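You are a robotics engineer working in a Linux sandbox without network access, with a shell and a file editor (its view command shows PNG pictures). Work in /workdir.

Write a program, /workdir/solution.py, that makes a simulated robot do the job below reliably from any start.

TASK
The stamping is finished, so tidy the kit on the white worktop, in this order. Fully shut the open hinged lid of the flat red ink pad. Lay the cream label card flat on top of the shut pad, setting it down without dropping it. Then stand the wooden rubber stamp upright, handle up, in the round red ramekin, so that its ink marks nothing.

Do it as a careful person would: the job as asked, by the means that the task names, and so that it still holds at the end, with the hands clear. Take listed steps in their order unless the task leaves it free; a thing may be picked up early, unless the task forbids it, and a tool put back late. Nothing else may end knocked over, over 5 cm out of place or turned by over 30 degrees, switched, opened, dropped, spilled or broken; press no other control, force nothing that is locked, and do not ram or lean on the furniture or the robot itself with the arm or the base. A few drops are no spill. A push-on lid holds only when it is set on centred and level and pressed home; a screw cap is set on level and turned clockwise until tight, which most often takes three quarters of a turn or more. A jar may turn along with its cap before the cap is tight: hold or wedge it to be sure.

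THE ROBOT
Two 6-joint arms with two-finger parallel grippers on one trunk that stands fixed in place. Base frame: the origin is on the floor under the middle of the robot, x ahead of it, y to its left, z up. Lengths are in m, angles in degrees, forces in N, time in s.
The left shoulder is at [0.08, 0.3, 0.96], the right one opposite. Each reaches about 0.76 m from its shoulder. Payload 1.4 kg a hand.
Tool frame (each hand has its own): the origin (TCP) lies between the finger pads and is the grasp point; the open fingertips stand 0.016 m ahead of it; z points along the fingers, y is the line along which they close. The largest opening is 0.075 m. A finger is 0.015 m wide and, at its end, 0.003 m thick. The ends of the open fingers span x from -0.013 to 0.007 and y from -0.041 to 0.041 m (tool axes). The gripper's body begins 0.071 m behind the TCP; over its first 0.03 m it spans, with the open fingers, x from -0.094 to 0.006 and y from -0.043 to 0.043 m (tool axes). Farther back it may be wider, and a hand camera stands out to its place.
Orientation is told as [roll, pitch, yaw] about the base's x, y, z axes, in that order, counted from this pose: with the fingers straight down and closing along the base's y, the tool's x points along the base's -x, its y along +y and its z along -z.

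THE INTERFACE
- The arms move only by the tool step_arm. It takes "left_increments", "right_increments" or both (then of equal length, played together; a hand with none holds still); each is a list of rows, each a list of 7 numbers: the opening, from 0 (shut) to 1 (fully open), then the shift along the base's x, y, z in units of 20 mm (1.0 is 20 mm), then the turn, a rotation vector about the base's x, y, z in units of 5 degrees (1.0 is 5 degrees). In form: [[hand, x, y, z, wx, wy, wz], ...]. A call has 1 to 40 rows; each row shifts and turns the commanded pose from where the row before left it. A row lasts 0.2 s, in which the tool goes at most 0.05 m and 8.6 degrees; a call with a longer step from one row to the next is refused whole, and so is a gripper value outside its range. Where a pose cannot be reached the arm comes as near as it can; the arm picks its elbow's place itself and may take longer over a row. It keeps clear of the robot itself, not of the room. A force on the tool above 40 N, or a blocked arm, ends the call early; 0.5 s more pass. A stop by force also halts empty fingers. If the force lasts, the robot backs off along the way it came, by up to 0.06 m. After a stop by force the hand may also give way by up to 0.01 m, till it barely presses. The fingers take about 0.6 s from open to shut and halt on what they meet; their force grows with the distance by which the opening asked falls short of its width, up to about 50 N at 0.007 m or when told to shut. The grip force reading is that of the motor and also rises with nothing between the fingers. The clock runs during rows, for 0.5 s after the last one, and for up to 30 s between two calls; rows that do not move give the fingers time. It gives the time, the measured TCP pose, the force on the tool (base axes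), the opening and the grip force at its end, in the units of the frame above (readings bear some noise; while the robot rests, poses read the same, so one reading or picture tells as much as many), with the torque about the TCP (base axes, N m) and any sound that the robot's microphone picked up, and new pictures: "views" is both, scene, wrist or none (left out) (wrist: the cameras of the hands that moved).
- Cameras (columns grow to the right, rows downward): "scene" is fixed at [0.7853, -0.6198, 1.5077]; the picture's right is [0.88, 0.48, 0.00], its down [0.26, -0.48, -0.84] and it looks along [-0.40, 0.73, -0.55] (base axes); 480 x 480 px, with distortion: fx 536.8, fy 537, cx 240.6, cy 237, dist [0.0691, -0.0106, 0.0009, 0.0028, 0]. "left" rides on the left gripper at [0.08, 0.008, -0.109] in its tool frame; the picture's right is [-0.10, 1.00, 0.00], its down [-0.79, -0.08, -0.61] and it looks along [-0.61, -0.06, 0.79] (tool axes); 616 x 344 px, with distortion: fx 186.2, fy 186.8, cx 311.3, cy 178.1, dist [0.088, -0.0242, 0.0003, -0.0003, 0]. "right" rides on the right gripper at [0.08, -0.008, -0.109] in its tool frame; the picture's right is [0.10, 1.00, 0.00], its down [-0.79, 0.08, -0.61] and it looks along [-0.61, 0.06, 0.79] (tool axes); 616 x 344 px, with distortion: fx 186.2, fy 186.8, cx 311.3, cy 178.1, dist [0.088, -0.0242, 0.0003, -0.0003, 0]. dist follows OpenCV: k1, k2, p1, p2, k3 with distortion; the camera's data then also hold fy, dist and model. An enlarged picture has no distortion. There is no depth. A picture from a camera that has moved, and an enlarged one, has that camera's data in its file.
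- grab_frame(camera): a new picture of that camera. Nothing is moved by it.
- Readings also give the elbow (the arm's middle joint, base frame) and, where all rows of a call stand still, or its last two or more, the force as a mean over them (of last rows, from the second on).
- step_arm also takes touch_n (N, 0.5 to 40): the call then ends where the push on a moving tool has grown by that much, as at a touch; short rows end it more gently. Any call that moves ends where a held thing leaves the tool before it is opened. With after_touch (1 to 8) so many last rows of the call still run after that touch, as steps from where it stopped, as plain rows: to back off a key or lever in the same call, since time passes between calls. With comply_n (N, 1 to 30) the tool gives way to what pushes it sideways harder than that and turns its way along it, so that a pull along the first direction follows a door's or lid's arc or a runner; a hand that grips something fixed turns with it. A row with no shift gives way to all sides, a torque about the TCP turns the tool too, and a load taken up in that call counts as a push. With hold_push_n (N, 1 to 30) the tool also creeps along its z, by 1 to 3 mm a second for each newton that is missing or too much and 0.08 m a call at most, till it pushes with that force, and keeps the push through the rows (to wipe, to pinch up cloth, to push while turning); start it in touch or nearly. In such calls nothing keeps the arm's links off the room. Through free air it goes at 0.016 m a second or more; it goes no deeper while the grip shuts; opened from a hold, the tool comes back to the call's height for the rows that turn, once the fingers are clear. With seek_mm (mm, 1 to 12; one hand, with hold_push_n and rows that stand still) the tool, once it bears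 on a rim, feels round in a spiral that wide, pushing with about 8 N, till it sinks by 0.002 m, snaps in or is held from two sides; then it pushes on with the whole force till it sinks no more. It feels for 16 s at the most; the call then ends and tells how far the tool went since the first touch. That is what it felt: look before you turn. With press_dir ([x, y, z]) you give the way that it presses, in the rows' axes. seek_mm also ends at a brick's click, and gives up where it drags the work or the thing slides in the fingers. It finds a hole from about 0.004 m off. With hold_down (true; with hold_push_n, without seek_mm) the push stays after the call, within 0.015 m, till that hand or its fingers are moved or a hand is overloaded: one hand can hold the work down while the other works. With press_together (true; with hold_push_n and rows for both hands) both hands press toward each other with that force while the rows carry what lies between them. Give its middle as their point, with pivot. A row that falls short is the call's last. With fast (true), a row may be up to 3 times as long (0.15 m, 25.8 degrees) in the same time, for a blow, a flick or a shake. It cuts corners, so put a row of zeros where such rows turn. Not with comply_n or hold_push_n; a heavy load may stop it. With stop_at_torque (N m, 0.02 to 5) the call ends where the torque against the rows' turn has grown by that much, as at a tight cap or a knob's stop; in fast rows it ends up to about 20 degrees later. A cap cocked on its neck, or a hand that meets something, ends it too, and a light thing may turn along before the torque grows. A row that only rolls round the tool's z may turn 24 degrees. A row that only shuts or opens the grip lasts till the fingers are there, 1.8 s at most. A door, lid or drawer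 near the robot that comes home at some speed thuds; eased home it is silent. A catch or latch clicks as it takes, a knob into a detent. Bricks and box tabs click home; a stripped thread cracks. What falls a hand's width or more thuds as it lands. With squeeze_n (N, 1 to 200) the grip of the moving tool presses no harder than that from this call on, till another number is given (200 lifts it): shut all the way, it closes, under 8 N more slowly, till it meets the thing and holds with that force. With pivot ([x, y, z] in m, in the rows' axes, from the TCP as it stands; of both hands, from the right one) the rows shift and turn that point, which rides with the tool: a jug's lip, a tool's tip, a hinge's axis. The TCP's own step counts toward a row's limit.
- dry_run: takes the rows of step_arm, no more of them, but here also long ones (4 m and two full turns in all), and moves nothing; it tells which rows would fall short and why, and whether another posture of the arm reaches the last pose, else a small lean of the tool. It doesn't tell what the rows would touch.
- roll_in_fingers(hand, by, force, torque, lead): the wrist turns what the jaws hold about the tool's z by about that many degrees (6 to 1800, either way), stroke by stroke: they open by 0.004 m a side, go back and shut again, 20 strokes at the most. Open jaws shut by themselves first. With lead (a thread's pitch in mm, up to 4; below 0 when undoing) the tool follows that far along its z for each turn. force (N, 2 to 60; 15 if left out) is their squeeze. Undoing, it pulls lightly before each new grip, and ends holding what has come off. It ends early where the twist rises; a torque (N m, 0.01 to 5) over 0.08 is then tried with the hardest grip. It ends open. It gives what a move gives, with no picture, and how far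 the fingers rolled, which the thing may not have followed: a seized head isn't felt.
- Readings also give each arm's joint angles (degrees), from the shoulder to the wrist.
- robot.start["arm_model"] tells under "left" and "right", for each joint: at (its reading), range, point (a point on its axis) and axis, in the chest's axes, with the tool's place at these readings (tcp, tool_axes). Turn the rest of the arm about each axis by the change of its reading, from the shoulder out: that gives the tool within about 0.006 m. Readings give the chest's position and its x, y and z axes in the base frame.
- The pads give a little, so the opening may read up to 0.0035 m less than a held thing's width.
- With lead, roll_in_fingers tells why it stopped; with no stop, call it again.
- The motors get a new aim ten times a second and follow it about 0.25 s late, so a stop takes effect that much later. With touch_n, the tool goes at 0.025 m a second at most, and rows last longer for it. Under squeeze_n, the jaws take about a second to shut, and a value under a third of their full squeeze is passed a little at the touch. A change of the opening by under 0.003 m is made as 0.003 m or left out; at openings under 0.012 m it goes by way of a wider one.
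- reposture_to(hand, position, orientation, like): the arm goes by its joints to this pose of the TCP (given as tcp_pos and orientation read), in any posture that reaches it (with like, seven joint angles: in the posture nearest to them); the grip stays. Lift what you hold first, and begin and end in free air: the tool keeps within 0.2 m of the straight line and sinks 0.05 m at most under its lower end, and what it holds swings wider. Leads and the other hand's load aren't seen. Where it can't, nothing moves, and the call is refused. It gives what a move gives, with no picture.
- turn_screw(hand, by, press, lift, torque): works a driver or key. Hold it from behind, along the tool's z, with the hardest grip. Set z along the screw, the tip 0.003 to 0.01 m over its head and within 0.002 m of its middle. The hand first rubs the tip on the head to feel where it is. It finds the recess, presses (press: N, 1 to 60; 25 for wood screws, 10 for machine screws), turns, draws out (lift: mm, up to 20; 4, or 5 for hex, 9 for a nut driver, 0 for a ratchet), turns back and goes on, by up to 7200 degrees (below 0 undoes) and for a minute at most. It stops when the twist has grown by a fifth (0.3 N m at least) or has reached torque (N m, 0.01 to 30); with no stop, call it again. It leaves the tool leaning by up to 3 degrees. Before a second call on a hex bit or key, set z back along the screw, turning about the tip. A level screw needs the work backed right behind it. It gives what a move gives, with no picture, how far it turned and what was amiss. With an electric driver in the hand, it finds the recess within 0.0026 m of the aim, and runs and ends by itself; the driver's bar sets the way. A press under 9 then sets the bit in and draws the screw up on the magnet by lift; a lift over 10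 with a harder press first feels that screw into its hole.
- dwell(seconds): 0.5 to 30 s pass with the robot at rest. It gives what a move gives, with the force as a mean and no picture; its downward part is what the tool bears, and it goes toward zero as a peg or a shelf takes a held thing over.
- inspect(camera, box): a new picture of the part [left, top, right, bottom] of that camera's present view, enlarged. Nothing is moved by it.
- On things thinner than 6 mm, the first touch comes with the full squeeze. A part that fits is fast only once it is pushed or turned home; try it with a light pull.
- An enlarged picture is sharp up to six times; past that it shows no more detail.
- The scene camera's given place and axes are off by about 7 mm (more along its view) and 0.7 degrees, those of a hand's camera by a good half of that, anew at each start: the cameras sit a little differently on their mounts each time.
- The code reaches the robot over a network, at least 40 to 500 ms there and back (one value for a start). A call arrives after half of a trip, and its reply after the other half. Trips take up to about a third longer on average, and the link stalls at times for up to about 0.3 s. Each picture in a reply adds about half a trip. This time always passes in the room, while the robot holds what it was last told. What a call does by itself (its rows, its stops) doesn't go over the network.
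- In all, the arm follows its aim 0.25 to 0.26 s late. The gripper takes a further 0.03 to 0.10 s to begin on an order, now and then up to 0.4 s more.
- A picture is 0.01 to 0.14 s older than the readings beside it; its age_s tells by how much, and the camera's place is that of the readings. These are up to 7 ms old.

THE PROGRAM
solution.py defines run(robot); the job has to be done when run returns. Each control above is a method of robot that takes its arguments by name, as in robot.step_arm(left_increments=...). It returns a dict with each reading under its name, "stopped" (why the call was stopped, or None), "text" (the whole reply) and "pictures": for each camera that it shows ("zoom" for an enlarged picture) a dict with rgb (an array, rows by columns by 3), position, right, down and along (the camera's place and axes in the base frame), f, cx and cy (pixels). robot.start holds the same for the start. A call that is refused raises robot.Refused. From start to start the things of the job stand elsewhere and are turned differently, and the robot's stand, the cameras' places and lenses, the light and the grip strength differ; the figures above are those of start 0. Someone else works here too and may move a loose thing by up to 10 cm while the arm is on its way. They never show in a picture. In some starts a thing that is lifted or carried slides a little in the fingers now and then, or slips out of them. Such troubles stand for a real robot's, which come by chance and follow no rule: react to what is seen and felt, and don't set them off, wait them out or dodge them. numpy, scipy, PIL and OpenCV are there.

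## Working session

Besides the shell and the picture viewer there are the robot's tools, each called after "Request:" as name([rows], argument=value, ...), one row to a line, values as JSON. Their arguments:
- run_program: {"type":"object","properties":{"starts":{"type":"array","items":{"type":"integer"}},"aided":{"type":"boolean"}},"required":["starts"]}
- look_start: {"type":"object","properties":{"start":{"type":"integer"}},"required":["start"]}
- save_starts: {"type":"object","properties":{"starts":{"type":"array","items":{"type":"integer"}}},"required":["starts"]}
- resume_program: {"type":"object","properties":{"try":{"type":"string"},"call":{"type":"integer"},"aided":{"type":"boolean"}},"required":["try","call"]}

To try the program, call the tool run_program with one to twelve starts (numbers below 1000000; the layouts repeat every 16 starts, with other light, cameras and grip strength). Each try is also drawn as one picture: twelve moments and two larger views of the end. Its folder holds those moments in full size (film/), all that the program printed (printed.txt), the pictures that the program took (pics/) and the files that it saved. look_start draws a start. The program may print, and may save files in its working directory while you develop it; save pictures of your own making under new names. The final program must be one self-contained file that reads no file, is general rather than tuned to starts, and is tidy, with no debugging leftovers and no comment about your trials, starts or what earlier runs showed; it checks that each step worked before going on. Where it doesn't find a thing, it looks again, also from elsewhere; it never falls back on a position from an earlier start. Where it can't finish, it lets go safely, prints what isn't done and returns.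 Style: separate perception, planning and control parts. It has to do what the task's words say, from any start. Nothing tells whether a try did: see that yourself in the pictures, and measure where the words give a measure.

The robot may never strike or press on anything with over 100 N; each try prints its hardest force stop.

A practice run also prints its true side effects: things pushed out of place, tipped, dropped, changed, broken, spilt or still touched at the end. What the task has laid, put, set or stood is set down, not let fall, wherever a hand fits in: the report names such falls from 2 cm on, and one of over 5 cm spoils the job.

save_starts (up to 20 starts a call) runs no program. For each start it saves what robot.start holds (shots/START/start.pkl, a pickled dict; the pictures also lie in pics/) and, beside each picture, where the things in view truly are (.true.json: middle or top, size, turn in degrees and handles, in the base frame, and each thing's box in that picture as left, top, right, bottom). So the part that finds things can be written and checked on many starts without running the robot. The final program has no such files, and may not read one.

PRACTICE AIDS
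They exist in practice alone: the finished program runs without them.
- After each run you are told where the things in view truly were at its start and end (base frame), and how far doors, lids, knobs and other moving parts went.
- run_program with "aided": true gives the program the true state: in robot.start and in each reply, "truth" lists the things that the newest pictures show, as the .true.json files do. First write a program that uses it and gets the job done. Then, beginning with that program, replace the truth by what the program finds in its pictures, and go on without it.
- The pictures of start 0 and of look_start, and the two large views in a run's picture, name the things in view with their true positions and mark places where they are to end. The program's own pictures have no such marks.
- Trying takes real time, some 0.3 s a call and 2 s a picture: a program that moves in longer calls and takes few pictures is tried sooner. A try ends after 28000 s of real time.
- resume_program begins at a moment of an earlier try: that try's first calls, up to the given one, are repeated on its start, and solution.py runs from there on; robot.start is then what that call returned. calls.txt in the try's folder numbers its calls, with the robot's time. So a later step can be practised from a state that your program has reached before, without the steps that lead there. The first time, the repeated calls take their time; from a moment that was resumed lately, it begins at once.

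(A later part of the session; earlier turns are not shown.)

Request:
run_program(starts=[320,321,322,323,324,325,326,327,328,329,330,331])

```text
start 320: the program ran to its end; ended at 224 s after 143 calls; force stops 0; side effects: none; picture: runs/035_start320/film.png
truly, at the start (base frame, m): ink pad lid middle [0.642, 0.049, 0.955], turned to 92.2 degrees (shut 0.0, open 180.0); label card middle [0.424, 0.064, 0.911], turned 127.0 degrees; ink pad middle [0.659, 0.089, 0.917], turned 157.0 degrees; rubber stamp middle [0.426, 0.255, 0.949], turned -152.0 degrees; ramekin middle [0.627, 0.289, 0.933], turned -110.0 degrees; sponge middle [0.54, -0.395, 0.926]; dish cloth middle [0.536, -0.181, 0.911], its own corners [[0.381, -0.022, 0.911], [0.378, -0.325, 0.911], [0.682, -0.333, 0.911], [0.684, -0.031, 0.911]], 100% lying open; top drawer middle [0.624, 0.117, 0.786], slid to 0.0 (shut 0.0, open 0.475); second drawer middle [0.624, 0.117, 0.641], slid to 0.0 (shut 0.0, open 0.475)
truly, at the end (base frame, m): ink pad lid middle [0.663, 0.083, 0.925], turned to 0.0 degrees (shut 0.0, open 180.0); label card middle [0.671, 0.062, 0.928], turned 149.0 degrees; ink pad middle [0.662, 0.083, 0.917], turned 159.0 degrees; rubber stamp middle [0.627, 0.289, 0.957], turned -146.0 degrees; ramekin middle [0.627, 0.289, 0.933], turned -110.0 degrees; dish cloth middle [0.536, -0.181, 0.911], its own corners [[0.381, -0.022, 0.911], [0.378, -0.325, 0.911], [0.682, -0.333, 0.911], [0.684, -0.031, 0.911]], 100% lying open; sponge middle [0.54, -0.395, 0.926]
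truly, parts that move: ink pad lid turns from 0 (shut) to 180 (open) degrees: 92.2 at the start, -0 to 92.2 on the way, 0 at the end; top drawer slides from 0 (shut) to 475 (open) mm: 0 at the start, 0 to 0 on the way, 0 at the end; second drawer slides from 0 (shut) to 475 (open) mm: 0 at the start, 0 to 0 on the way, 0 at the end; kettle switch turns from 0 (shut) to 14 (open) degrees: 0 at the start, 0 to 0 on the way, 0 at the end; kettle lid turns from 0 (shut) to 82 (open) degrees: -0 at the start, -0 to -0 on the way, -0 at the end; third drawer slides from 0 (shut) to 475 (open) mm: 0 at the start, 0 to 0 on the way, 0 at the end
Done: the pad is shut, the card lies on it and the stamp stands in the ramekin.

start 321: the program ran to its end; ended at 225 s after 130 calls; force stops 0; side effects: none; picture: runs/035_start321/film.png
truly, at the start (base frame, m): ink pad lid middle [0.558, 0.06, 0.955], turned to 92.2 degrees (shut 0.0, open 180.0); label card middle [0.497, 0.108, 0.911], turned -42.0 degrees; ink pad middle [0.601, 0.06, 0.917], turned 90.0 degrees; rubber stamp middle [0.615, 0.262, 0.949], turned -77.0 degrees; ramekin middle [0.512, 0.344, 0.933], turned -7.0 degrees; dish cloth middle [0.536, -0.231, 0.911], its own corners [[0.381, -0.072, 0.911], [0.378, -0.375, 0.911], [0.682, -0.383, 0.911], [0.684, -0.081, 0.911]], 100% lying open; sponge middle [0.54, -0.445, 0.926]; top drawer middle [0.624, 0.067, 0.786], slid to 0.0 (shut 0.0, open 0.475)
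truly, at the end (base frame, m): ink pad lid middle [0.601, 0.06, 0.925], turned to 0.0 degrees (shut 0.0, open 180.0); label card middle [0.585, 0.058, 0.928], turned -93.0 degrees; ink pad middle [0.601, 0.06, 0.917], turned 90.0 degrees; rubber stamp middle [0.514, 0.345, 0.957], turned -68.0 degrees; ramekin middle [0.512, 0.344, 0.933], turned -7.0 degrees; dish cloth middle [0.536, -0.231, 0.911], its own corners [[0.381, -0.072, 0.911], [0.378, -0.375, 0.911], [0.682, -0.383, 0.911], [0.684, -0.081, 0.911]], 100% lying open; sponge middle [0.54, -0.445, 0.926]
truly, parts that move: ink pad lid turns from 0 (shut) to 180 (open) degrees: 92.2 at the start, -0 to 92.2 on the way, 0 at the end; top drawer slides from 0 (shut) to 475 (open) mm: 0 at the start, 0 to 0 on the way, 0 at the end; kettle switch turns from 0 (shut) to 14 (open) degrees: 0 at the start, 0 to 0 on the way, 0 at the end; second drawer slides from 0 (shut) to 475 (open) mm: 0 at the start, 0 to 0 on the way, 0 at the end
Done: the pad is shut, the card lies on it and the stamp stands in the ramekin.

start 322: the program ran to its end; ended at 209 s after 159 calls; force stops 0; side effects: none; picture: runs/035_start322/film.png
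truly, at the start (base frame, m): ink pad lid middle [0.378, 0.134, 0.955], turned to 92.2 degrees (shut 0.0, open 180.0); label card middle [0.457, 0.034, 0.911], turned 84.0 degrees; ink pad middle [0.418, 0.147, 0.917], turned 108.0 degrees; rubber stamp middle [0.444, 0.368, 0.949], turned -107.0 degrees; ramekin middle [0.566, 0.29, 0.933], turned -158.0 degrees; sponge middle [0.49, -0.445, 0.926]; dish cloth middle [0.486, -0.231, 0.911], its own corners [[0.331, -0.072, 0.911], [0.328, -0.375, 0.911], [0.632, -0.383, 0.911], [0.634, -0.081, 0.911]], 100% lying open; kraft soap box middle [0.71, 0.33, 0.926], turned -90.0 degrees; top drawer middle [0.574, 0.067, 0.786], slid to 0.0 (shut 0.0, open 0.475); kraft soap box middle [0.71, 0.18, 0.926], turned -90.0 degrees
truly, at the end (base frame, m): ink pad lid middle [0.421, 0.147, 0.925], turned to -0.0 degrees (shut 0.0, open 180.0); label card middle [0.415, 0.144, 0.928], turned 111.0 degrees; ink pad middle [0.42, 0.147, 0.917], turned 108.0 degrees; rubber stamp middle [0.559, 0.293, 0.957], turned -119.0 degrees; ramekin middle [0.564, 0.29, 0.933], turned -158.0 degrees; dish cloth middle [0.485, -0.232, 0.911], its own corners [[0.327, -0.077, 0.911], [0.329, -0.379, 0.911], [0.633, -0.382, 0.911], [0.631, -0.08, 0.911]], 100% lying open; sponge middle [0.49, -0.445, 0.926]
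truly, parts that move: ink pad lid turns from 0 (shut) to 180 (open) degrees: 92.2 at the start, -0 to 92.2 on the way, -0 at the end; top drawer slides from 0 (shut) to 475 (open) mm: 0 at the start, 0 to 0 on the way, 0 at the end; kettle switch turns from 0 (shut) to 14 (open) degrees: 0 at the start, 0 to 0 on the way, 0 at the end; second drawer slides from 0 (shut) to 475 (open) mm: 0 at the start, 0 to 0 on the way, 0 at the end
Done: the pad is shut, the card lies on it and the stamp stands in the ramekin.

start 323: the program ran to its end; ended at 297 s after 176 calls; force stops 0; side effects: none; picture: runs/035_start323/film.png
truly, at the start (base frame, m): ink pad lid middle [0.45, 0.102, 0.955], turned to 92.2 degrees (shut 0.0, open 180.0); label card middle [0.541, -0.043, 0.911], turned 98.0 degrees; ink pad middle [0.49, 0.116, 0.917], turned 108.0 degrees; rubber stamp middle [0.47, 0.358, 0.949], turned 34.0 degrees; ramekin middle [0.621, 0.325, 0.933], turned 153.0 degrees; dish cloth middle [0.536, -0.281, 0.911], its own corners [[0.381, -0.122, 0.911], [0.378, -0.425, 0.911], [0.682, -0.433, 0.911], [0.684, -0.131, 0.911]], 100% lying open; sponge middle [0.54, -0.495, 0.926]; top drawer middle [0.624, 0.017, 0.786], slid to 0.0 (shut 0.0, open 0.475)
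truly, at the end (base frame, m): ink pad lid middle [0.563, 0.18, 0.925], turned to 0.0 degrees (shut 0.0, open 180.0); label card middle [0.557, 0.177, 0.928], turned 119.0 degrees; ink pad middle [0.562, 0.18, 0.917], turned 121.0 degrees; rubber stamp middle [0.624, 0.325, 0.957], turned 29.0 degrees; ramekin middle [0.621, 0.325, 0.933], turned 153.0 degrees; dish cloth middle [0.536, -0.281, 0.911], its own corners [[0.381, -0.122, 0.911], [0.378, -0.425, 0.911], [0.682, -0.433, 0.911], [0.684, -0.131, 0.911]], 100% lying open
truly, parts that move: ink pad lid turns from 0 (shut) to 180 (open) degrees: 92.2 at the start, -0 to 94.5 on the way, 0 at the end; top drawer slides from 0 (shut) to 475 (open) mm: 0 at the start, 0 to 0 on the way, 0 at the end; second drawer slides from 0 (shut) to 475 (open) mm: 0 at the start, 0 to 0 on the way, 0 at the end; kettle switch turns from 0 (shut) to 14 (open) degrees: 0 at the start, 0 to 0 on the way, 0 at the end; kettle lid turns from 0 (shut) to 82 (open) degrees: -0 at the start, -0 to -0 on the way, -0 at the end; third drawer slides from 0 (shut) to 475 (open) mm: 0 at the start, 0 to 0 on the way, 0 at the end
Done: the pad is shut, the card lies on it and the stamp stands in the ramekin.

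start 324: the program ran to its end; ended at 186 s after 134 calls; force stops 0; side effects: none; picture: runs/035_start324/film.png
truly, at the start (base frame, m): ink pad lid middle [0.596, 0.023, 0.955], turned to 92.2 degrees (shut 0.0, open 180.0); label card middle [0.448, -0.02, 0.911], turned -3.0 degrees; ink pad middle [0.638, 0.017, 0.917], turned 83.0 degrees; rubber stamp middle [0.499, 0.401, 0.949], turned -17.0 degrees; ramekin middle [0.603, 0.348, 0.933], turned 179.0 degrees; dish cloth middle [0.536, -0.231, 0.911], its own corners [[0.381, -0.072, 0.911], [0.378, -0.375, 0.911], [0.682, -0.383, 0.911], [0.684, -0.081, 0.911]], 100% lying open; sponge middle [0.54, -0.445, 0.926]; top drawer middle [0.624, 0.067, 0.786], slid to 0.0 (shut 0.0, open 0.475)
truly, at the end (base frame, m): ink pad lid middle [0.641, 0.017, 0.925], turned to 0.0 degrees (shut 0.0, open 180.0); label card middle [0.641, 0.016, 0.928], turned 47.0 degrees; ink pad middle [0.64, 0.017, 0.917], turned 83.0 degrees; rubber stamp middle [0.605, 0.348, 0.957], turned -24.0 degrees; ramekin middle [0.603, 0.348, 0.933], turned 179.0 degrees; dish cloth middle [0.536, -0.231, 0.911], its own corners [[0.381, -0.072, 0.911], [0.378, -0.375, 0.911], [0.682, -0.383, 0.911], [0.684, -0.081, 0.911]], 100% lying open; sponge middle [0.54, -0.445, 0.926]
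truly, parts that move: ink pad lid turns from 0 (shut) to 180 (open) degrees: 92.2 at the start, -0 to 92.2 on the way, 0 at the end; top drawer slides from 0 (shut) to 475 (open) mm: 0 at the start, 0 to 0 on the way, 0 at the end; kettle switch turns from 0 (shut) to 14 (open) degrees: 0 at the start, 0 to 0 on the way, 0 at the end; second drawer slides from 0 (shut) to 475 (open) mm: 0 at the start, 0 to 0 on the way, 0 at the end; kettle lid turns from 0 (shut) to 82 (open) degrees: -0 at the start, -0 to -0 on the way, -0 at the end
Done: the pad is shut, the card lies on it and the stamp stands in the ramekin.

start 325: the program ran to its end; ended at 233 s after 149 calls; force stops 1, the hardest at 40 N; side effects: none; picture: runs/035_start325/film.png
truly, at the start (base frame, m): ink pad lid middle [0.552, 0.142, 0.955], turned to 92.2 degrees (shut 0.0, open 180.0); label card middle [0.553, 0.048, 0.911], turned 146.0 degrees; ink pad middle [0.526, 0.176, 0.917], turned -142.0 degrees; rubber stamp middle [0.63, 0.303, 0.949], turned 116.0 degrees; ramekin middle [0.48, 0.432, 0.933], turned -123.0 degrees; sponge middle [0.54, -0.395, 0.926]; dish cloth middle [0.536, -0.181, 0.911], its own corners [[0.381, -0.022, 0.911], [0.378, -0.325, 0.911], [0.682, -0.333, 0.911], [0.684, -0.031, 0.911]], 100% lying open; top drawer middle [0.624, 0.117, 0.786], slid to 0.0 (shut 0.0, open 0.475); second drawer middle [0.624, 0.117, 0.641], slid to 0.0 (shut 0.0, open 0.475)
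truly, at the end (base frame, m): ink pad lid middle [0.539, 0.163, 0.925], turned to 0.0 degrees (shut 0.0, open 180.0); label card middle [0.545, 0.148, 0.928], turned -140.0 degrees; ink pad middle [0.539, 0.163, 0.917], turned -143.0 degrees; rubber stamp middle [0.484, 0.434, 0.957], turned 132.0 degrees; ramekin middle [0.48, 0.432, 0.933], turned -123.0 degrees; dish cloth middle [0.536, -0.181, 0.911], its own corners [[0.381, -0.022, 0.911], [0.378, -0.325, 0.911], [0.682, -0.333, 0.911], [0.684, -0.031, 0.911]], 100% lying open; sponge middle [0.54, -0.395, 0.926]
truly, parts that move: ink pad lid turns from 0 (shut) to 180 (open) degrees: 92.2 at the start, 0 to 92.2 on the way, 0 at the end; top drawer slides from 0 (shut) to 475 (open) mm: 0 at the start, 0 to 0 on the way, 0 at the end; second drawer slides from 0 (shut) to 475 (open) mm: 0 at the start, 0 to 0 on the way, 0 at the end; kettle switch turns from 0 (shut) to 14 (open) degrees: 0 at the start, 0 to 0 on the way, 0 at the end
Done: the pad is shut, the card lies on it and the stamp stands in the ramekin.

start 326: the program ran to its end; ended at 289 s after 201 calls; force stops 0; side effects: none; picture: runs/035_start326/film.png
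truly, at the start (base frame, m): ink pad lid middle [0.653, 0.092, 0.955], turned to 92.2 degrees (shut 0.0, open 180.0); label card middle [0.544, -0.044, 0.911], turned 97.0 degrees; ink pad middle [0.613, 0.106, 0.917], turned -109.0 degrees; rubber stamp middle [0.495, 0.283, 0.949], turned -109.0 degrees; ramekin middle [0.632, 0.28, 0.933], turned -79.0 degrees; dish cloth middle [0.536, -0.281, 0.911], its own corners [[0.381, -0.122, 0.911], [0.378, -0.425, 0.911], [0.682, -0.433, 0.911], [0.684, -0.131, 0.911]], 100% lying open; sponge middle [0.54, -0.495, 0.926]; top drawer middle [0.624, 0.017, 0.786], slid to 0.0 (shut 0.0, open 0.475)
truly, at the end (base frame, m): ink pad lid middle [0.626, 0.103, 0.925], turned to 0.0 degrees (shut 0.0, open 180.0); label card middle [0.641, 0.096, 0.928], turned 72.0 degrees; ink pad middle [0.626, 0.103, 0.917], turned -109.0 degrees; rubber stamp middle [0.636, 0.277, 0.957], turned -107.0 degrees; ramekin middle [0.632, 0.28, 0.933], turned -79.0 degrees; dish cloth middle [0.536, -0.281, 0.911], its own corners [[0.381, -0.122, 0.911], [0.378, -0.425, 0.911], [0.682, -0.433, 0.911], [0.684, -0.131, 0.911]], 100% lying open
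truly, parts that move: ink pad lid turns from 0 (shut) to 180 (open) degrees: 92.2 at the start, -0 to 92.2 on the way, 0 at the end; top drawer slides from 0 (shut) to 475 (open) mm: 0 at the start, 0 to 0 on the way, 0 at the end; kettle switch turns from 0 (shut) to 14 (open) degrees: 0 at the start, 0 to 0 on the way, 0 at the end; second drawer slides from 0 (shut) to 475 (open) mm: 0 at the start, 0 to 0 on the way, 0 at the end; kettle lid turns from 0 (shut) to 82 (open) degrees: -0 at the start, -0 to -0 on the way, -0 at the end; third drawer slides from 0 (shut) to 475 (open) mm: 0 at the start, 0 to 0 on the way, 0 at the end
The card is not in the fingers.
Done: the pad is shut, the card lies on it and the stamp stands in the ramekin.

start 327: the program ran to its end; ended at 206 s after 128 calls; force stops 0; side effects: none; picture: runs/035_start327/film.png
truly, at the start (base frame, m): ink pad lid middle [0.587, 0.028, 0.955], turned to 92.2 degrees (shut 0.0, open 180.0); label card middle [0.43, 0.076, 0.911], turned -2.0 degrees; ink pad middle [0.544, 0.027, 0.917], turned -88.0 degrees; rubber stamp middle [0.476, 0.328, 0.949], turned 157.0 degrees; ramekin middle [0.614, 0.323, 0.933], turned 31.0 degrees; dish cloth middle [0.536, -0.231, 0.911], its own corners [[0.381, -0.072, 0.911], [0.378, -0.375, 0.911], [0.682, -0.383, 0.911], [0.684, -0.081, 0.911]], 100% lying open; sponge middle [0.54, -0.445, 0.926]; top drawer middle [0.624, 0.067, 0.786], slid to 0.0 (shut 0.0, open 0.475)
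truly, at the end (base frame, m): ink pad lid middle [0.543, 0.026, 0.925], turned to -0.0 degrees (shut 0.0, open 180.0); label card middle [0.552, 0.022, 0.928], turned -75.0 degrees; ink pad middle [0.544, 0.026, 0.917], turned -89.0 degrees; rubber stamp middle [0.616, 0.323, 0.957], turned 157.0 degrees; ramekin middle [0.614, 0.323, 0.933], turned 31.0 degrees; dish cloth middle [0.536, -0.231, 0.911], its own corners [[0.381, -0.072, 0.911], [0.378, -0.375, 0.911], [0.682, -0.383, 0.911], [0.684, -0.081, 0.911]], 100% lying open; sponge middle [0.54, -0.445, 0.926]
truly, parts that move: ink pad lid turns from 0 (shut) to 180 (open) degrees: 92.2 at the start, -0 to 92.2 on the way, -0 at the end; top drawer slides from 0 (shut) to 475 (open) mm: 0 at the start, 0 to 0 on the way, 0 at the end; kettle switch turns from 0 (shut) to 14 (open) degrees: 0 at the start, 0 to 0 on the way, 0 at the end; second drawer slides from 0 (shut) to 475 (open) mm: 0 at the start, 0 to 0 on the way, 0 at the end
Done: the pad is shut, the card lies on it and the stamp stands in the ramekin.

start 328: the program ran to its end; ended at 230 s after 142 calls; force stops 0; side effects: none; picture: runs/035_start328/film.png
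truly, at the start (base frame, m): ink pad lid middle [0.602, 0.378, 0.955], turned to 92.2 degrees (shut 0.0, open 180.0); label card middle [0.461, 0.109, 0.911], turned 106.0 degrees; ink pad middle [0.592, 0.337, 0.917], turned -13.0 degrees; rubber stamp middle [0.368, 0.494, 0.949], turned 121.0 degrees; ramekin middle [0.479, 0.487, 0.933], turned 173.0 degrees; sponge middle [0.49, -0.345, 0.926]; top drawer middle [0.574, 0.167, 0.786], slid to 0.0 (shut 0.0, open 0.475); kraft soap box middle [0.71, 0.28, 0.926], turned -90.0 degrees; dish cloth middle [0.486, -0.131, 0.911], its own corners [[0.331, 0.028, 0.911], [0.328, -0.275, 0.911], [0.632, -0.283, 0.911], [0.634, 0.019, 0.911]], 100% lying open; kraft soap box middle [0.71, 0.43, 0.926], turned -90.0 degrees
truly, at the end (base frame, m): ink pad lid middle [0.596, 0.351, 0.925], turned to 0.0 degrees (shut 0.0, open 180.0); label card middle [0.601, 0.373, 0.929], turned 167.0 degrees; ink pad middle [0.596, 0.352, 0.917], turned -13.0 degrees; rubber stamp middle [0.481, 0.487, 0.957], turned 113.0 degrees; ramekin middle [0.479, 0.487, 0.933], turned 173.0 degrees; dish cloth middle [0.486, -0.131, 0.911], its own corners [[0.331, 0.028, 0.911], [0.328, -0.275, 0.911], [0.632, -0.283, 0.911], [0.634, 0.019, 0.911]], 100% lying open; sponge middle [0.49, -0.345, 0.926]
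truly, parts that move: ink pad lid turns from 0 (shut) to 180 (open) degrees: 92.2 at the start, -0 to 92.2 on the way, 0 at the end; top drawer slides from 0 (shut) to 475 (open) mm: 0 at the start, 0 to 0 on the way, 0 at the end; kettle switch turns from 0 (shut) to 14 (open) degrees: 0 at the start, 0 to 0 on the way, 0 at the end; second drawer slides from 0 (shut) to 475 (open) mm: 0 at the start, 0 to 0 on the way, 0 at the end
Done: the pad is shut, the card lies on it and the stamp stands in the ramekin.

start 329: the program ran to its end; ended at 200 s after 137 calls; force stops 0; side effects: none; picture: runs/035_start329/film.png
truly, at the start (base frame, m): ink pad lid middle [0.521, 0.083, 0.955], turned to 92.2 degrees (shut 0.0, open 180.0); label card middle [0.538, -0.025, 0.911], turned 38.0 degrees; ink pad middle [0.526, 0.125, 0.917], turned 174.0 degrees; rubber stamp middle [0.414, 0.187, 0.949], turned 179.0 degrees; ramekin middle [0.467, 0.304, 0.933], turned -135.0 degrees; dish cloth middle [0.536, -0.281, 0.911], its own corners [[0.381, -0.122, 0.911], [0.378, -0.425, 0.911], [0.682, -0.433, 0.911], [0.684, -0.131, 0.911]], 100% lying open; sponge middle [0.54, -0.495, 0.926]; top drawer middle [0.624, 0.017, 0.786], slid to 0.0 (shut 0.0, open 0.475)
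truly, at the end (base frame, m): ink pad lid middle [0.527, 0.118, 0.925], turned to -0.0 degrees (shut 0.0, open 180.0); label card middle [0.533, 0.1, 0.928], turned 5.0 degrees; ink pad middle [0.527, 0.117, 0.917], turned 174.0 degrees; rubber stamp middle [0.467, 0.305, 0.957], turned -164.0 degrees; ramekin middle [0.467, 0.304, 0.933], turned -135.0 degrees; dish cloth middle [0.536, -0.281, 0.911], its own corners [[0.381, -0.122, 0.911], [0.378, -0.425, 0.911], [0.682, -0.433, 0.911], [0.684, -0.131, 0.911]], 100% lying open; sponge middle [0.54, -0.495, 0.926]
truly, parts that move: ink pad lid turns from 0 (shut) to 180 (open) degrees: 92.2 at the start, -0 to 92.2 on the way, -0 at the end; top drawer slides from 0 (shut) to 475 (open) mm: 0 at the start, 0 to 0 on the way, 0 at the end; kettle switch turns from 0 (shut) to 14 (open) degrees: 0 at the start, 0 to 0 on the way, 0 at the end; second drawer slides from 0 (shut) to 475 (open) mm: 0 at the start, 0 to 0 on the way, 0 at the end; kettle lid turns from 0 (shut) to 82 (open) degrees: -0 at the start, -0 to -0 on the way, -0 at the end; third drawer slides from 0 (shut) to 475 (open) mm: 0 at the start, 0 to 0 on the way, 0 at the end
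Done: the pad is shut, the card lies on it and the stamp stands in the ramekin.

start 330: the program ran to its end; ended at 167 s after 121 calls; force stops 0; side effects: none; picture: runs/035_start330/film.png
truly, at the start (base frame, m): ink pad lid middle [0.615, 0.185, 0.955], turned to 92.2 degrees (shut 0.0, open 180.0); label card middle [0.437, 0.064, 0.911], turned -145.0 degrees; ink pad middle [0.609, 0.143, 0.917], turned -8.0 degrees; rubber stamp middle [0.423, 0.186, 0.949], turned 69.0 degrees; ramekin middle [0.474, 0.387, 0.933], turned 100.0 degrees; dish cloth middle [0.536, -0.231, 0.911], its own corners [[0.381, -0.072, 0.911], [0.378, -0.375, 0.911], [0.682, -0.383, 0.911], [0.684, -0.081, 0.911]], 100% lying open; sponge middle [0.54, -0.445, 0.926]; top drawer middle [0.624, 0.067, 0.786], slid to 0.0 (shut 0.0, open 0.475)
truly, at the end (base frame, m): ink pad lid middle [0.605, 0.152, 0.925], turned to 0.0 degrees (shut 0.0, open 180.0); label card middle [0.607, 0.158, 0.928], turned -180.0 degrees; ink pad middle [0.605, 0.153, 0.917], turned -7.0 degrees; rubber stamp middle [0.475, 0.384, 0.957], turned 99.0 degrees; ramekin middle [0.474, 0.387, 0.933], turned 101.0 degrees; dish cloth middle [0.536, -0.231, 0.911], its own corners [[0.381, -0.072, 0.911], [0.378, -0.375, 0.911], [0.682, -0.383, 0.911], [0.684, -0.081, 0.911]], 100% lying open; sponge middle [0.54, -0.445, 0.926]
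truly, parts that move: ink pad lid turns from 0 (shut) to 180 (open) degrees: 92.2 at the start, -0 to 92.2 on the way, 0 at the end; top drawer slides from 0 (shut) to 475 (open) mm: 0 at the start, 0 to 0 on the way, 0 at the end; second drawer slides from 0 (shut) to 475 (open) mm: 0 at the start, 0 to 0 on the way, 0 at the end; kettle switch turns from 0 (shut) to 14 (open) degrees: 0 at the start, 0 to 0 on the way, 0 at the end
Done: the pad is shut, the card lies on it and the stamp stands in the ramekin.

start 331: the program ran to its end; ended at 227 s after 179 calls; force stops 0; side effects: none; picture: runs/035_start331/film.png
truly, at the start (base frame, m): ink pad lid middle [0.467, 0.101, 0.955], turned to 92.2 degrees (shut 0.0, open 180.0); label card middle [0.551, -0.039, 0.911], turned 153.0 degrees; ink pad middle [0.426, 0.114, 0.917], turned -106.0 degrees; rubber stamp middle [0.423, 0.277, 0.949], turned 176.0 degrees; ramekin middle [0.631, 0.271, 0.933], turned -73.0 degrees; dish cloth middle [0.536, -0.281, 0.911], its own corners [[0.381, -0.122, 0.911], [0.378, -0.425, 0.911], [0.682, -0.433, 0.911], [0.684, -0.131, 0.911]], 100% lying open; sponge middle [0.54, -0.495, 0.926]; top drawer middle [0.624, 0.017, 0.786], slid to 0.0 (shut 0.0, open 0.475)
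truly, at the end (base frame, m): ink pad lid middle [0.434, 0.111, 0.925], turned to -0.0 degrees (shut 0.0, open 180.0); label card middle [0.452, 0.106, 0.928], turned -118.0 degrees; ink pad middle [0.435, 0.111, 0.917], turned -107.0 degrees; rubber stamp middle [0.634, 0.27, 0.957], turned 175.0 degrees; ramekin middle [0.631, 0.271, 0.933], turned -73.0 degrees; dish cloth middle [0.536, -0.281, 0.911], its own corners [[0.381, -0.122, 0.911], [0.378, -0.425, 0.911], [0.682, -0.433, 0.911], [0.684, -0.131, 0.911]], 100% lying open
truly, parts that move: ink pad lid turns from 0 (shut) to 180 (open) degrees: 92.2 at the start, -0 to 92.2 on the way, -0 at the end; top drawer slides from 0 (shut) to 475 (open) mm: 0 at the start, 0 to 0 on the way, 0 at the end; second drawer slides from 0 (shut) to 475 (open) mm: 0 at the start, 0 to 0 on the way, 0 at the end; kettle switch turns from 0 (shut) to 14 (open) degrees: 0 at the start, 0 to 0 on the way, 0 at the end; kettle lid turns from 0 (shut) to 82 (open) degrees: -0 at the start, -0 to -0 on the way, -0 at the end; third drawer slides from 0 (shut) to 475 (open) mm: 0 at the start, 0 to 0 on the way, 0 at the end
Done: the pad is shut, the card lies on it and the stamp stands in the ramekin.
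```

View /workdir/runs/035_start323/film.png

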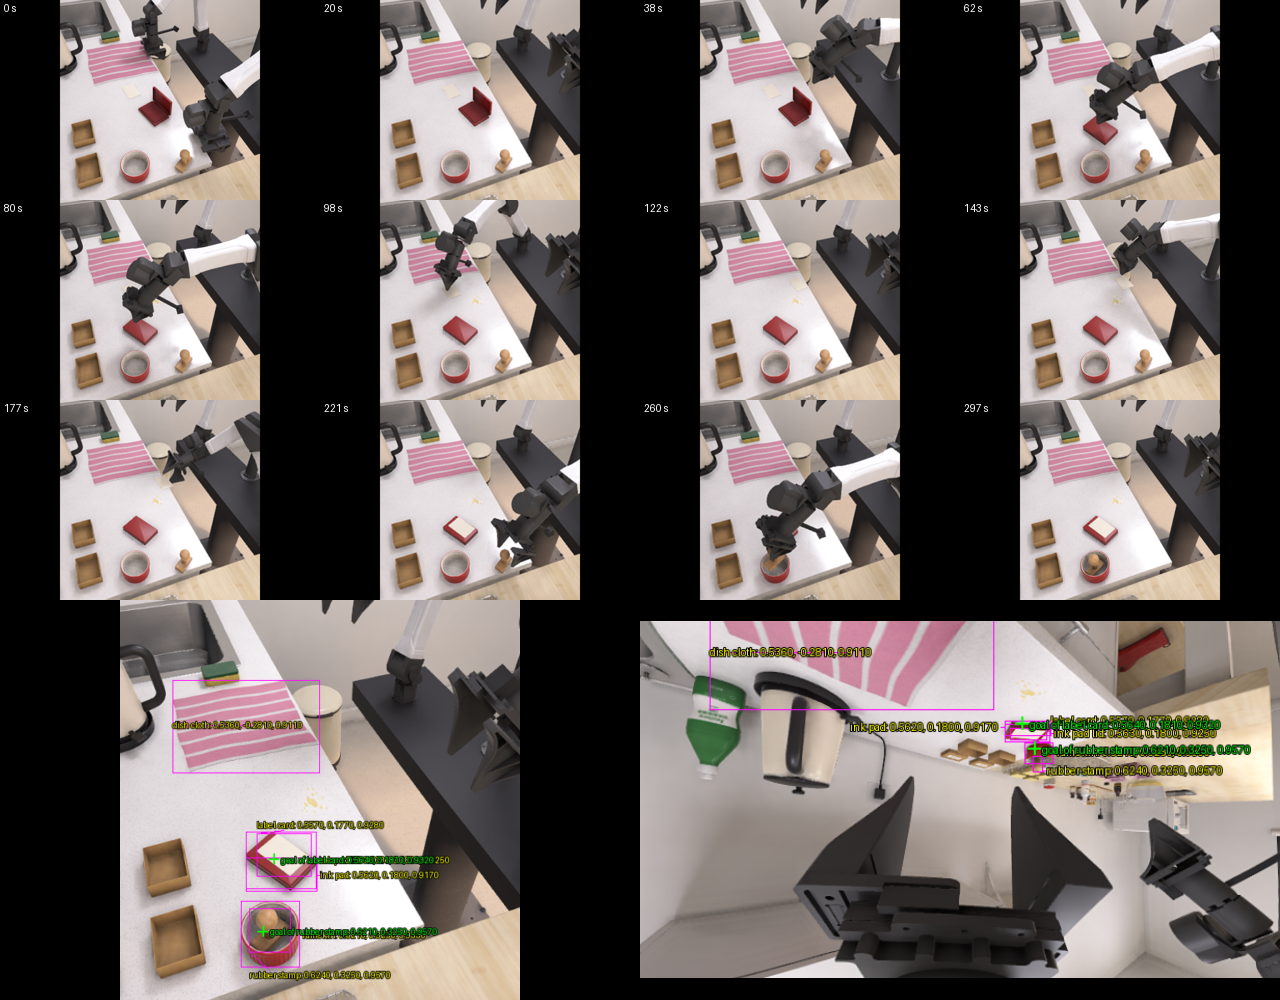

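View /workdir/runs/035_start326/film.png

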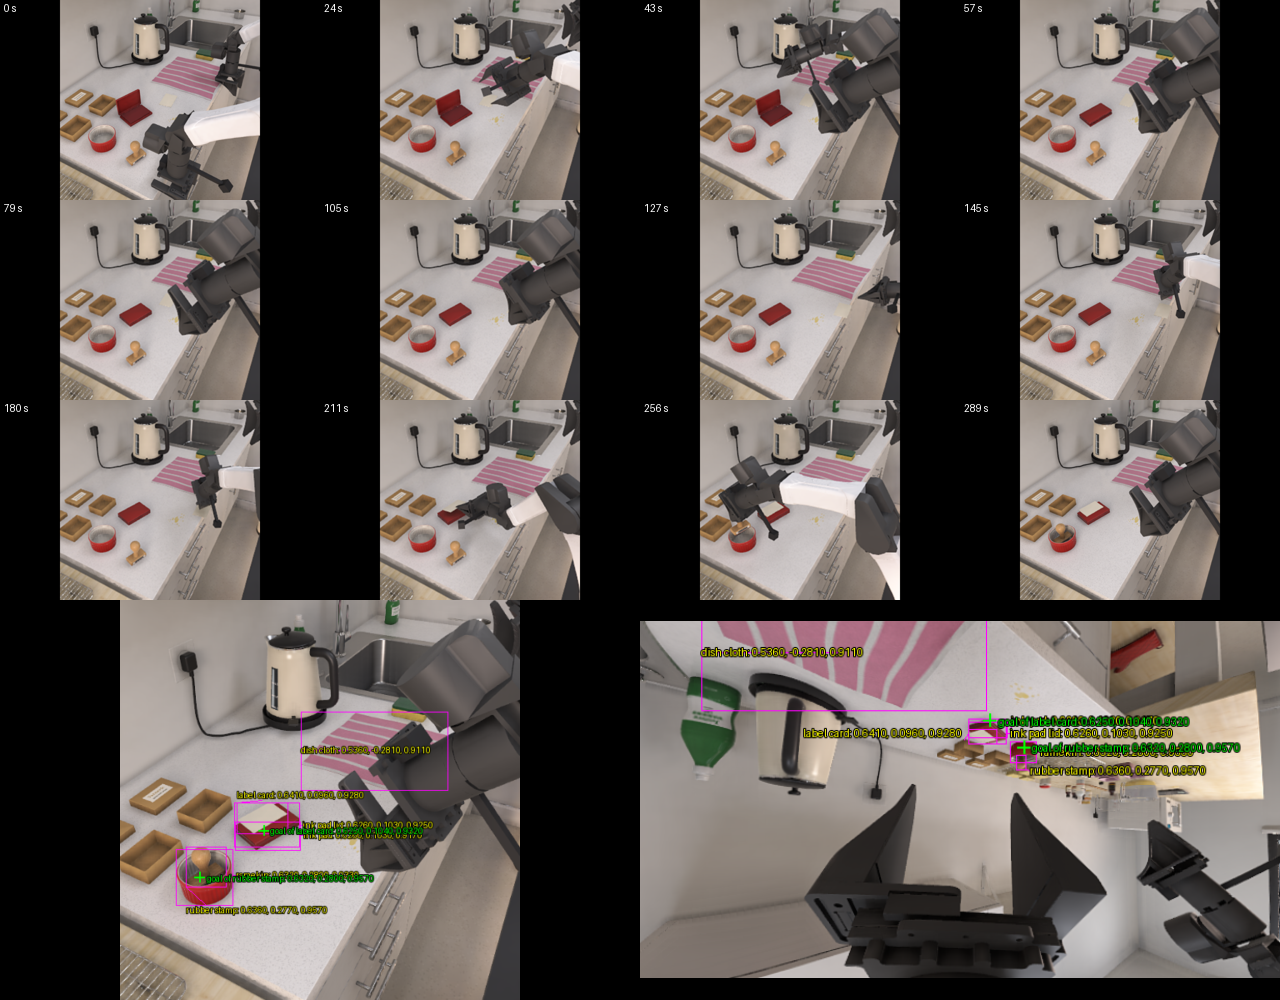

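View /workdir/runs/035_start328/film.png

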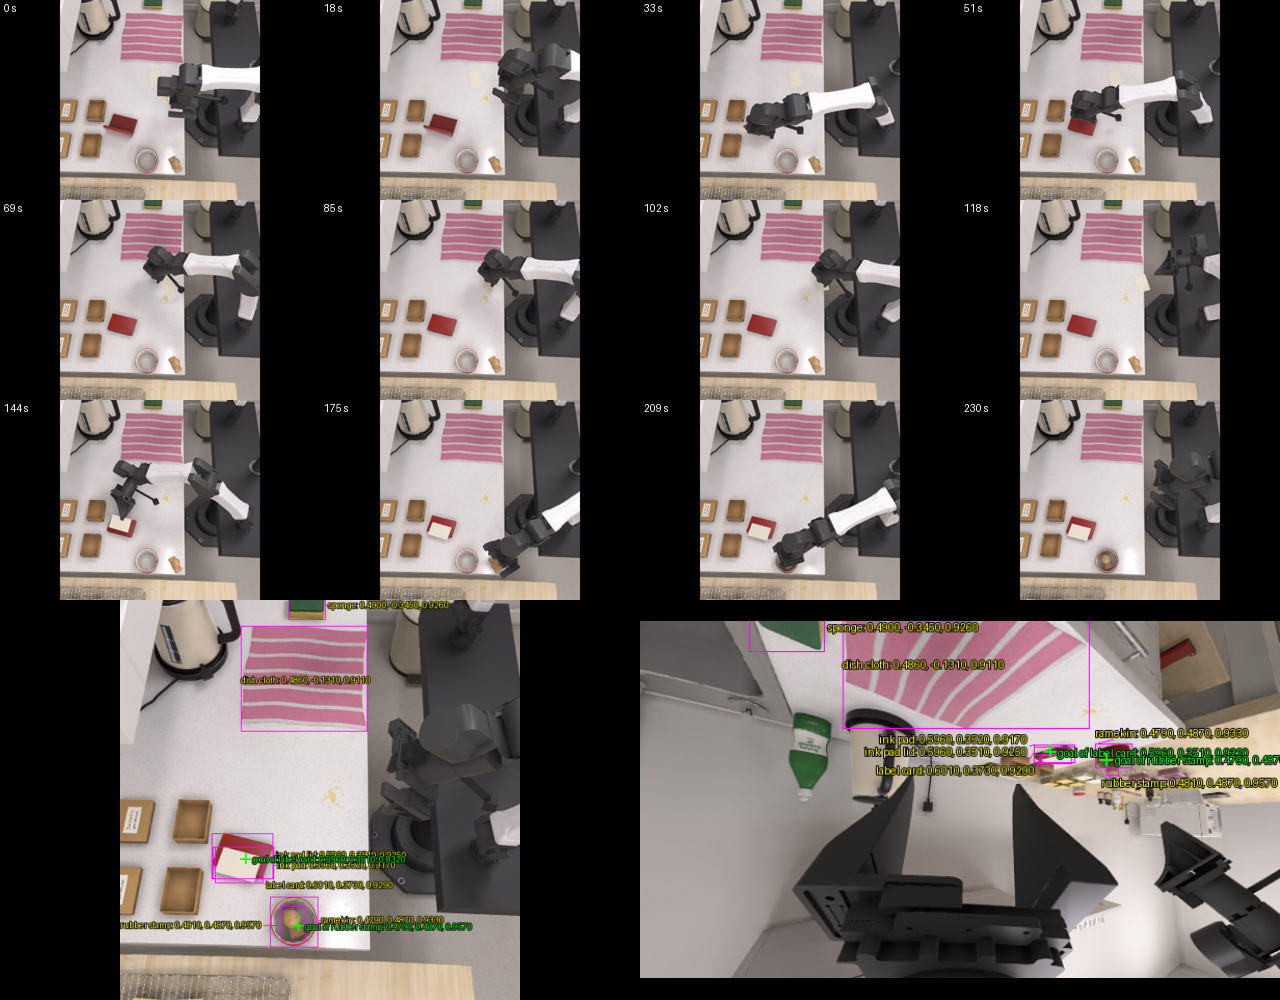

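```bash
cd /workdir; for s in 323 325 326; do echo "== $s"; cat runs/035_start$s/printed.txt; grep -v "inspect\|grab_frame" runs/035_start$s/calls.txt | awk '{printf "%s:%s%s ", $1,$2,($4=="step_arm"?"":"("$4")")} NF>4{printf "[%s] ", $0}'; echo; done; ls runs/035_start326/pics | grep png | tr '\n' ' '
```

```text
== 323
Done: the pad is shut, the card lies on it and the stamp stands in the ramekin.
1:2.0 2:3.1(reposture_to) 3:5.7 5:8.6 6:9.8(reposture_to) 7:12.5 12:23.4 14:28.3 18:33.8 19:38.0 21:40.9 23:43.4 26:47.2 30:52.5 32:55.4 34:57.9 36:62.4 37:63.9 41:68.6 43:71.5 45:74.2 46:75.9 47:78.5 51:85.2 52:86.8 53:88.3 54:91.9 56:94.9 57:96.2 58:97.6 59:99.0 60:100.7 62:106.5 63:107.8 64:109.2 65:110.5 66:111.9 67:114.4 71:120.7 72:122.2 73:124.2 74:128.4 76:131.1 77:132.4 78:134.2 80:136.9 81:138.5 82:139.8 83:142.2 87:146.3 90:149.9 91:151.6 93:154.0 94:156.4 98:167.4 99:168.9 101:171.9 102:173.9 103:175.6 104:177.0 105:180.3 106:183.1 107:187.8 111:192.0 114:195.7 115:199.5 116:207.1 121:215.9 122:217.5 124:220.9 125:222.2 126:223.6 128:226.2 129:227.6 130:228.9 131:230.3 132:231.6 133:233.2 134:235.6 135:238.6 136:241.9 138:244.2 139:245.6 140:246.9 141:248.2 145:252.9 146:254.3 147:255.6 148:256.9 149:258.3 150:259.7 152:262.8 153:264.1 154:265.5 155:266.8 156:268.1 157:269.5 159:272.8 160:274.1 163:278.1 164:280.2 165:282.8 169:289.0 170:290.6 176:296.8 
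== 325
Done: the pad is shut, the card lies on it and the stamp stands in the ramekin.
1:1.9 2:2.8(reposture_to) 3:5.4 5:7.8 6:8.8(reposture_to) 7:11.5 12:20.8 14:25.4 16:32.8 20:37.5 21:41.4 23:43.6 25:45.5 27:50.0 28:51.4 32:55.0 34:58.0 36:60.2 37:62.0 38:64.0 39:64.9(reposture_to) 43:69.6 45:71.9 46:73.5 48:78.7 49:79.8 50:82.2 54:85.9 56:88.4 57:89.5 58:90.7 59:92.3 61:95.0 62:96.1 63:97.3 64:99.6 68:109.2 69:110.6 70:112.0 71:115.9 73:118.5 74:119.6 75:120.8 76:122.6 77:123.7 78:125.2 79:126.4 80:127.6 81:128.7 82:129.8 83:131.0 84:135.2 85:137.7 86:141.0 89:144.4 93:148.3 94:149.7 95:150.8 96:152.0 98:154.7 99:157.1 100:160.4 101:168.0 106:175.8 107:177.2 108:180.3 110:183.1 112:185.2 113:186.5 114:189.1 115:192.0 116:195.7 118:197.6 119:198.8 120:199.9 121:201.0 125:204.3 126:205.5 127:206.6 128:207.7 129:208.9 130:210.1 132:212.4 133:213.5 135:216.1 137:218.7 138:220.6 139:222.9 143:227.4 144:228.7 149:232.4 
== 326
The card is not in the fingers.
Done: the pad is shut, the card lies on it and the stamp stands in the ramekin.
1:1.8 2:2.6(reposture_to) 3:4.9 5:7.0 6:7.8(reposture_to) 7:10.2 12:19.3 14:23.6 16:30.8 20:37.5 21:38.7 22:42.5 24:44.3 26:45.7 28:49.7 29:50.9 33:56.0 34:57.2 35:58.5 36:61.9 38:63.7 39:64.8 40:65.7 43:67.9 44:69.3 45:70.7 46:73.1 50:78.1 51:79.3 52:80.9 53:84.3 55:86.4 56:87.4 57:88.8 59:93.7 60:94.7 61:95.7 62:97.9 66:102.3 67:103.5 68:105.1 69:108.9 71:110.7 72:112.1 74:114.1 75:115.3 76:116.3 77:118.5 81:127.3 82:128.5 86:131.5 87:134.7 89:136.4 90:137.8 92:139.2 93:140.2 94:141.2 95:142.2 96:144.2 100:153.8 101:155.0 103:157.2 104:158.8 105:159.8 106:161.2 107:162.2 108:166.3 109:167.9 110:170.1 114:173.2 115:176.4 117:178.2 118:179.6 120:181.0 121:182.0 122:183.0 123:184.0 124:186.0 128:195.2 129:196.4 131:198.5 132:200.1 133:201.5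 134:204.3 135:206.7 136:210.9 139:213.3 143:216.2 145:218.3 146:219.5 147:222.5 148:230.0 153:237.5 154:238.7 156:241.2 157:242.2 158:243.2 160:245.0 161:246.2 162:248.2 163:250.9 164:253.9 166:255.3 170:259.0 171:260.0 175:263.2 176:264.6 178:265.9 182:268.3 183:269.3 185:271.4 187:273.7 189:276.0 190:278.4 191:280.6 195:285.4 196:286.6 201:289.3 
000_left.png 000_right.png 000_scene.png 004_zoom.png 009_zoom.png 010_scene.png 011_left.png 012_right.png 015_left.png 018_left.png 021_left.png 022_scene.png 023_zoom.png 029_zoom.png 031_zoom.png 033_zoom.png 037_zoom.png 038_scene.png 039_zoom.png 045_zoom.png 050_zoom.png 051_zoom.png 057_zoom.png 058_scene.png 059_zoom.png 066_zoom.png 070_zoom.png 076_zoom.png 077_scene.png 078_zoom.png 084_zoom.png 088_zoom.png 094_zoom.png 095_scene.png 096_zoom.png 100_zoom.png 101_scene.png 102_zoom.png 105_zoom.png 109_zoom.png 116_zoom.png 117_scene.png 118_zoom.png 122_zoom.png 132_zoom.png 133_scene.png 134_zoom.png 137_zoom.png 141_zoom.png 147_zoom.png 148_scene.png 149_zoom.png 153_zoom.png 161_zoom.png 162_zoom.png 164_zoom.png 165_zoom.png 166_zoom.png 168_zoom.png 174_zoom.png 175_zoom.png 176_scene.png 177_zoom.png 180_zoom.png 185_zoom.png 191_zoom.png 193_zoom.png 194_zoom.png 196_zoom.png 199_zoom.png 200_zoom.png 201_zoom.png 204_zoom.png 206_zoom.png 207_zoom.png 208_zoom.png 211_zoom.png 214_zoom.png 216_zoom.png 220_zoom.png 221_zoom.png 222_zoom.png 226_scene.png 227_zoom.png 228_zoom.png 229_zoom.png 
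```

```bash
cd /workdir && ls runs/035_start328/film runs/035_start325/film | tr '\n' ' '; ls runs/035_start328/pics | grep png | tail -14 | tr '\n' ' '; echo; ls runs/035_start325/pics | grep png | head -26 | tr '\n' ' '; echo; sed -n 30,44p runs/035_start325/calls.txt; sed -n 84,114p runs/035_start326/calls.txt | tr '\n' ';'
python3 - <<'E'
import cv2,numpy as np,glob,os
def tile(f,lab):
    im=cv2.imread(f); h,w=im.shape[:2]; s=min(426/w,260/h); im=cv2.resize(im,(int(w*s),int(h*s)),interpolation=cv2.INTER_AREA)
    o=np.zeros((260,426,3),np.uint8); o[:im.shape[0],:im.shape[1]]=im; cv2.putText(o,lab,(4,20),0,0.6,(255,0,0),2); return o
T=[tile(glob.glob(f'runs/035_start326/pics/{n}_*.png')[0],'326 '+n) for n in ('105','109','116','122','132','134','137','141','147')]
fs=sorted(glob.glob('runs/035_start328/pics/*.png'))[-6:]
T+=[tile(f,'328 '+os.path.basename(f)[:3]) for f in fs]
cv2.imwrite('pics/s326.png',np.vstack([np.hstack(T[i:i+3]) for i in range(0,15,3)]))
E
```

```text
runs/035_start325/film: 00_0s.png 01_12s.png 02_33s.png 03_52s.png 04_66s.png 05_83s.png 06_100s.png 07_123s.png 08_146s.png 09_180s.png 10_214s.png 11_233s.png  runs/035_start328/film: 00_0s.png 01_18s.png 02_33s.png 03_51s.png 04_69s.png 05_85s.png 06_102s.png 07_118s.png 08_144s.png 09_175s.png 10_209s.png 11_230s.png 136_zoom.png 141_zoom.png 142_zoom.png 143_zoom.png 147_zoom.png 149_zoom.png 152_zoom.png 157_zoom.png 158_zoom.png 159_zoom.png 163_scene.png 164_zoom.png 165_zoom.png 166_zoom.png 
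000_left.png 000_right.png 000_scene.png 005_zoom.png 010_zoom.png 011_scene.png 012_left.png 013_right.png 016_left.png 019_left.png 022_left.png 023_scene.png 024_zoom.png 028_zoom.png 030_zoom.png 032_zoom.png 036_zoom.png 037_scene.png 038_zoom.png 040_zoom.png 043_zoom.png 049_zoom.png 050_scene.png 051_zoom.png 053_zoom.png 057_zoom.png 
30 52.3 s grab_frame
31 52.9 s inspect
32 55.0 s step_arm
33 55.3 s inspect
34 58.0 s step_arm
35 58.3 s inspect
36 60.2 s step_arm
37 62.0 s step_arm
38 64.0 s step_arm
39 64.9 s reposture_to
40 65.2 s inspect
41 65.8 s grab_frame
42 66.4 s inspect
43 69.6 s step_arm
44 69.9 s inspect
84 128.9 s grab_frame;85 129.2 s inspect;86 131.5 s step_arm;87 134.7 s step_arm;88 134.8 s inspect;89 136.4 s step_arm;90 137.8 s step_arm;91 137.9 s inspect;92 139.2 s step_arm;93 140.2 s step_arm;94 141.2 s step_arm;95 142.2 s step_arm;96 144.2 s step_arm;97 144.3 s inspect;98 144.7 s grab_frame;99 144.9 s inspect;100 153.8 s step_arm;101 155.0 s step_arm;102 155.1 s inspect;103 157.2 s step_arm;104 158.8 s step_arm;105 159.8 s step_arm;106 161.2 s step_arm;107 162.2 s step_arm;108 166.3 s step_arm;109 167.9 s step_arm;110 170.1 s step_arm;111 170.2 s inspect;112 170.6 s grab_frame;113 170.8 s inspect;114 173.2 s step_arm;
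```

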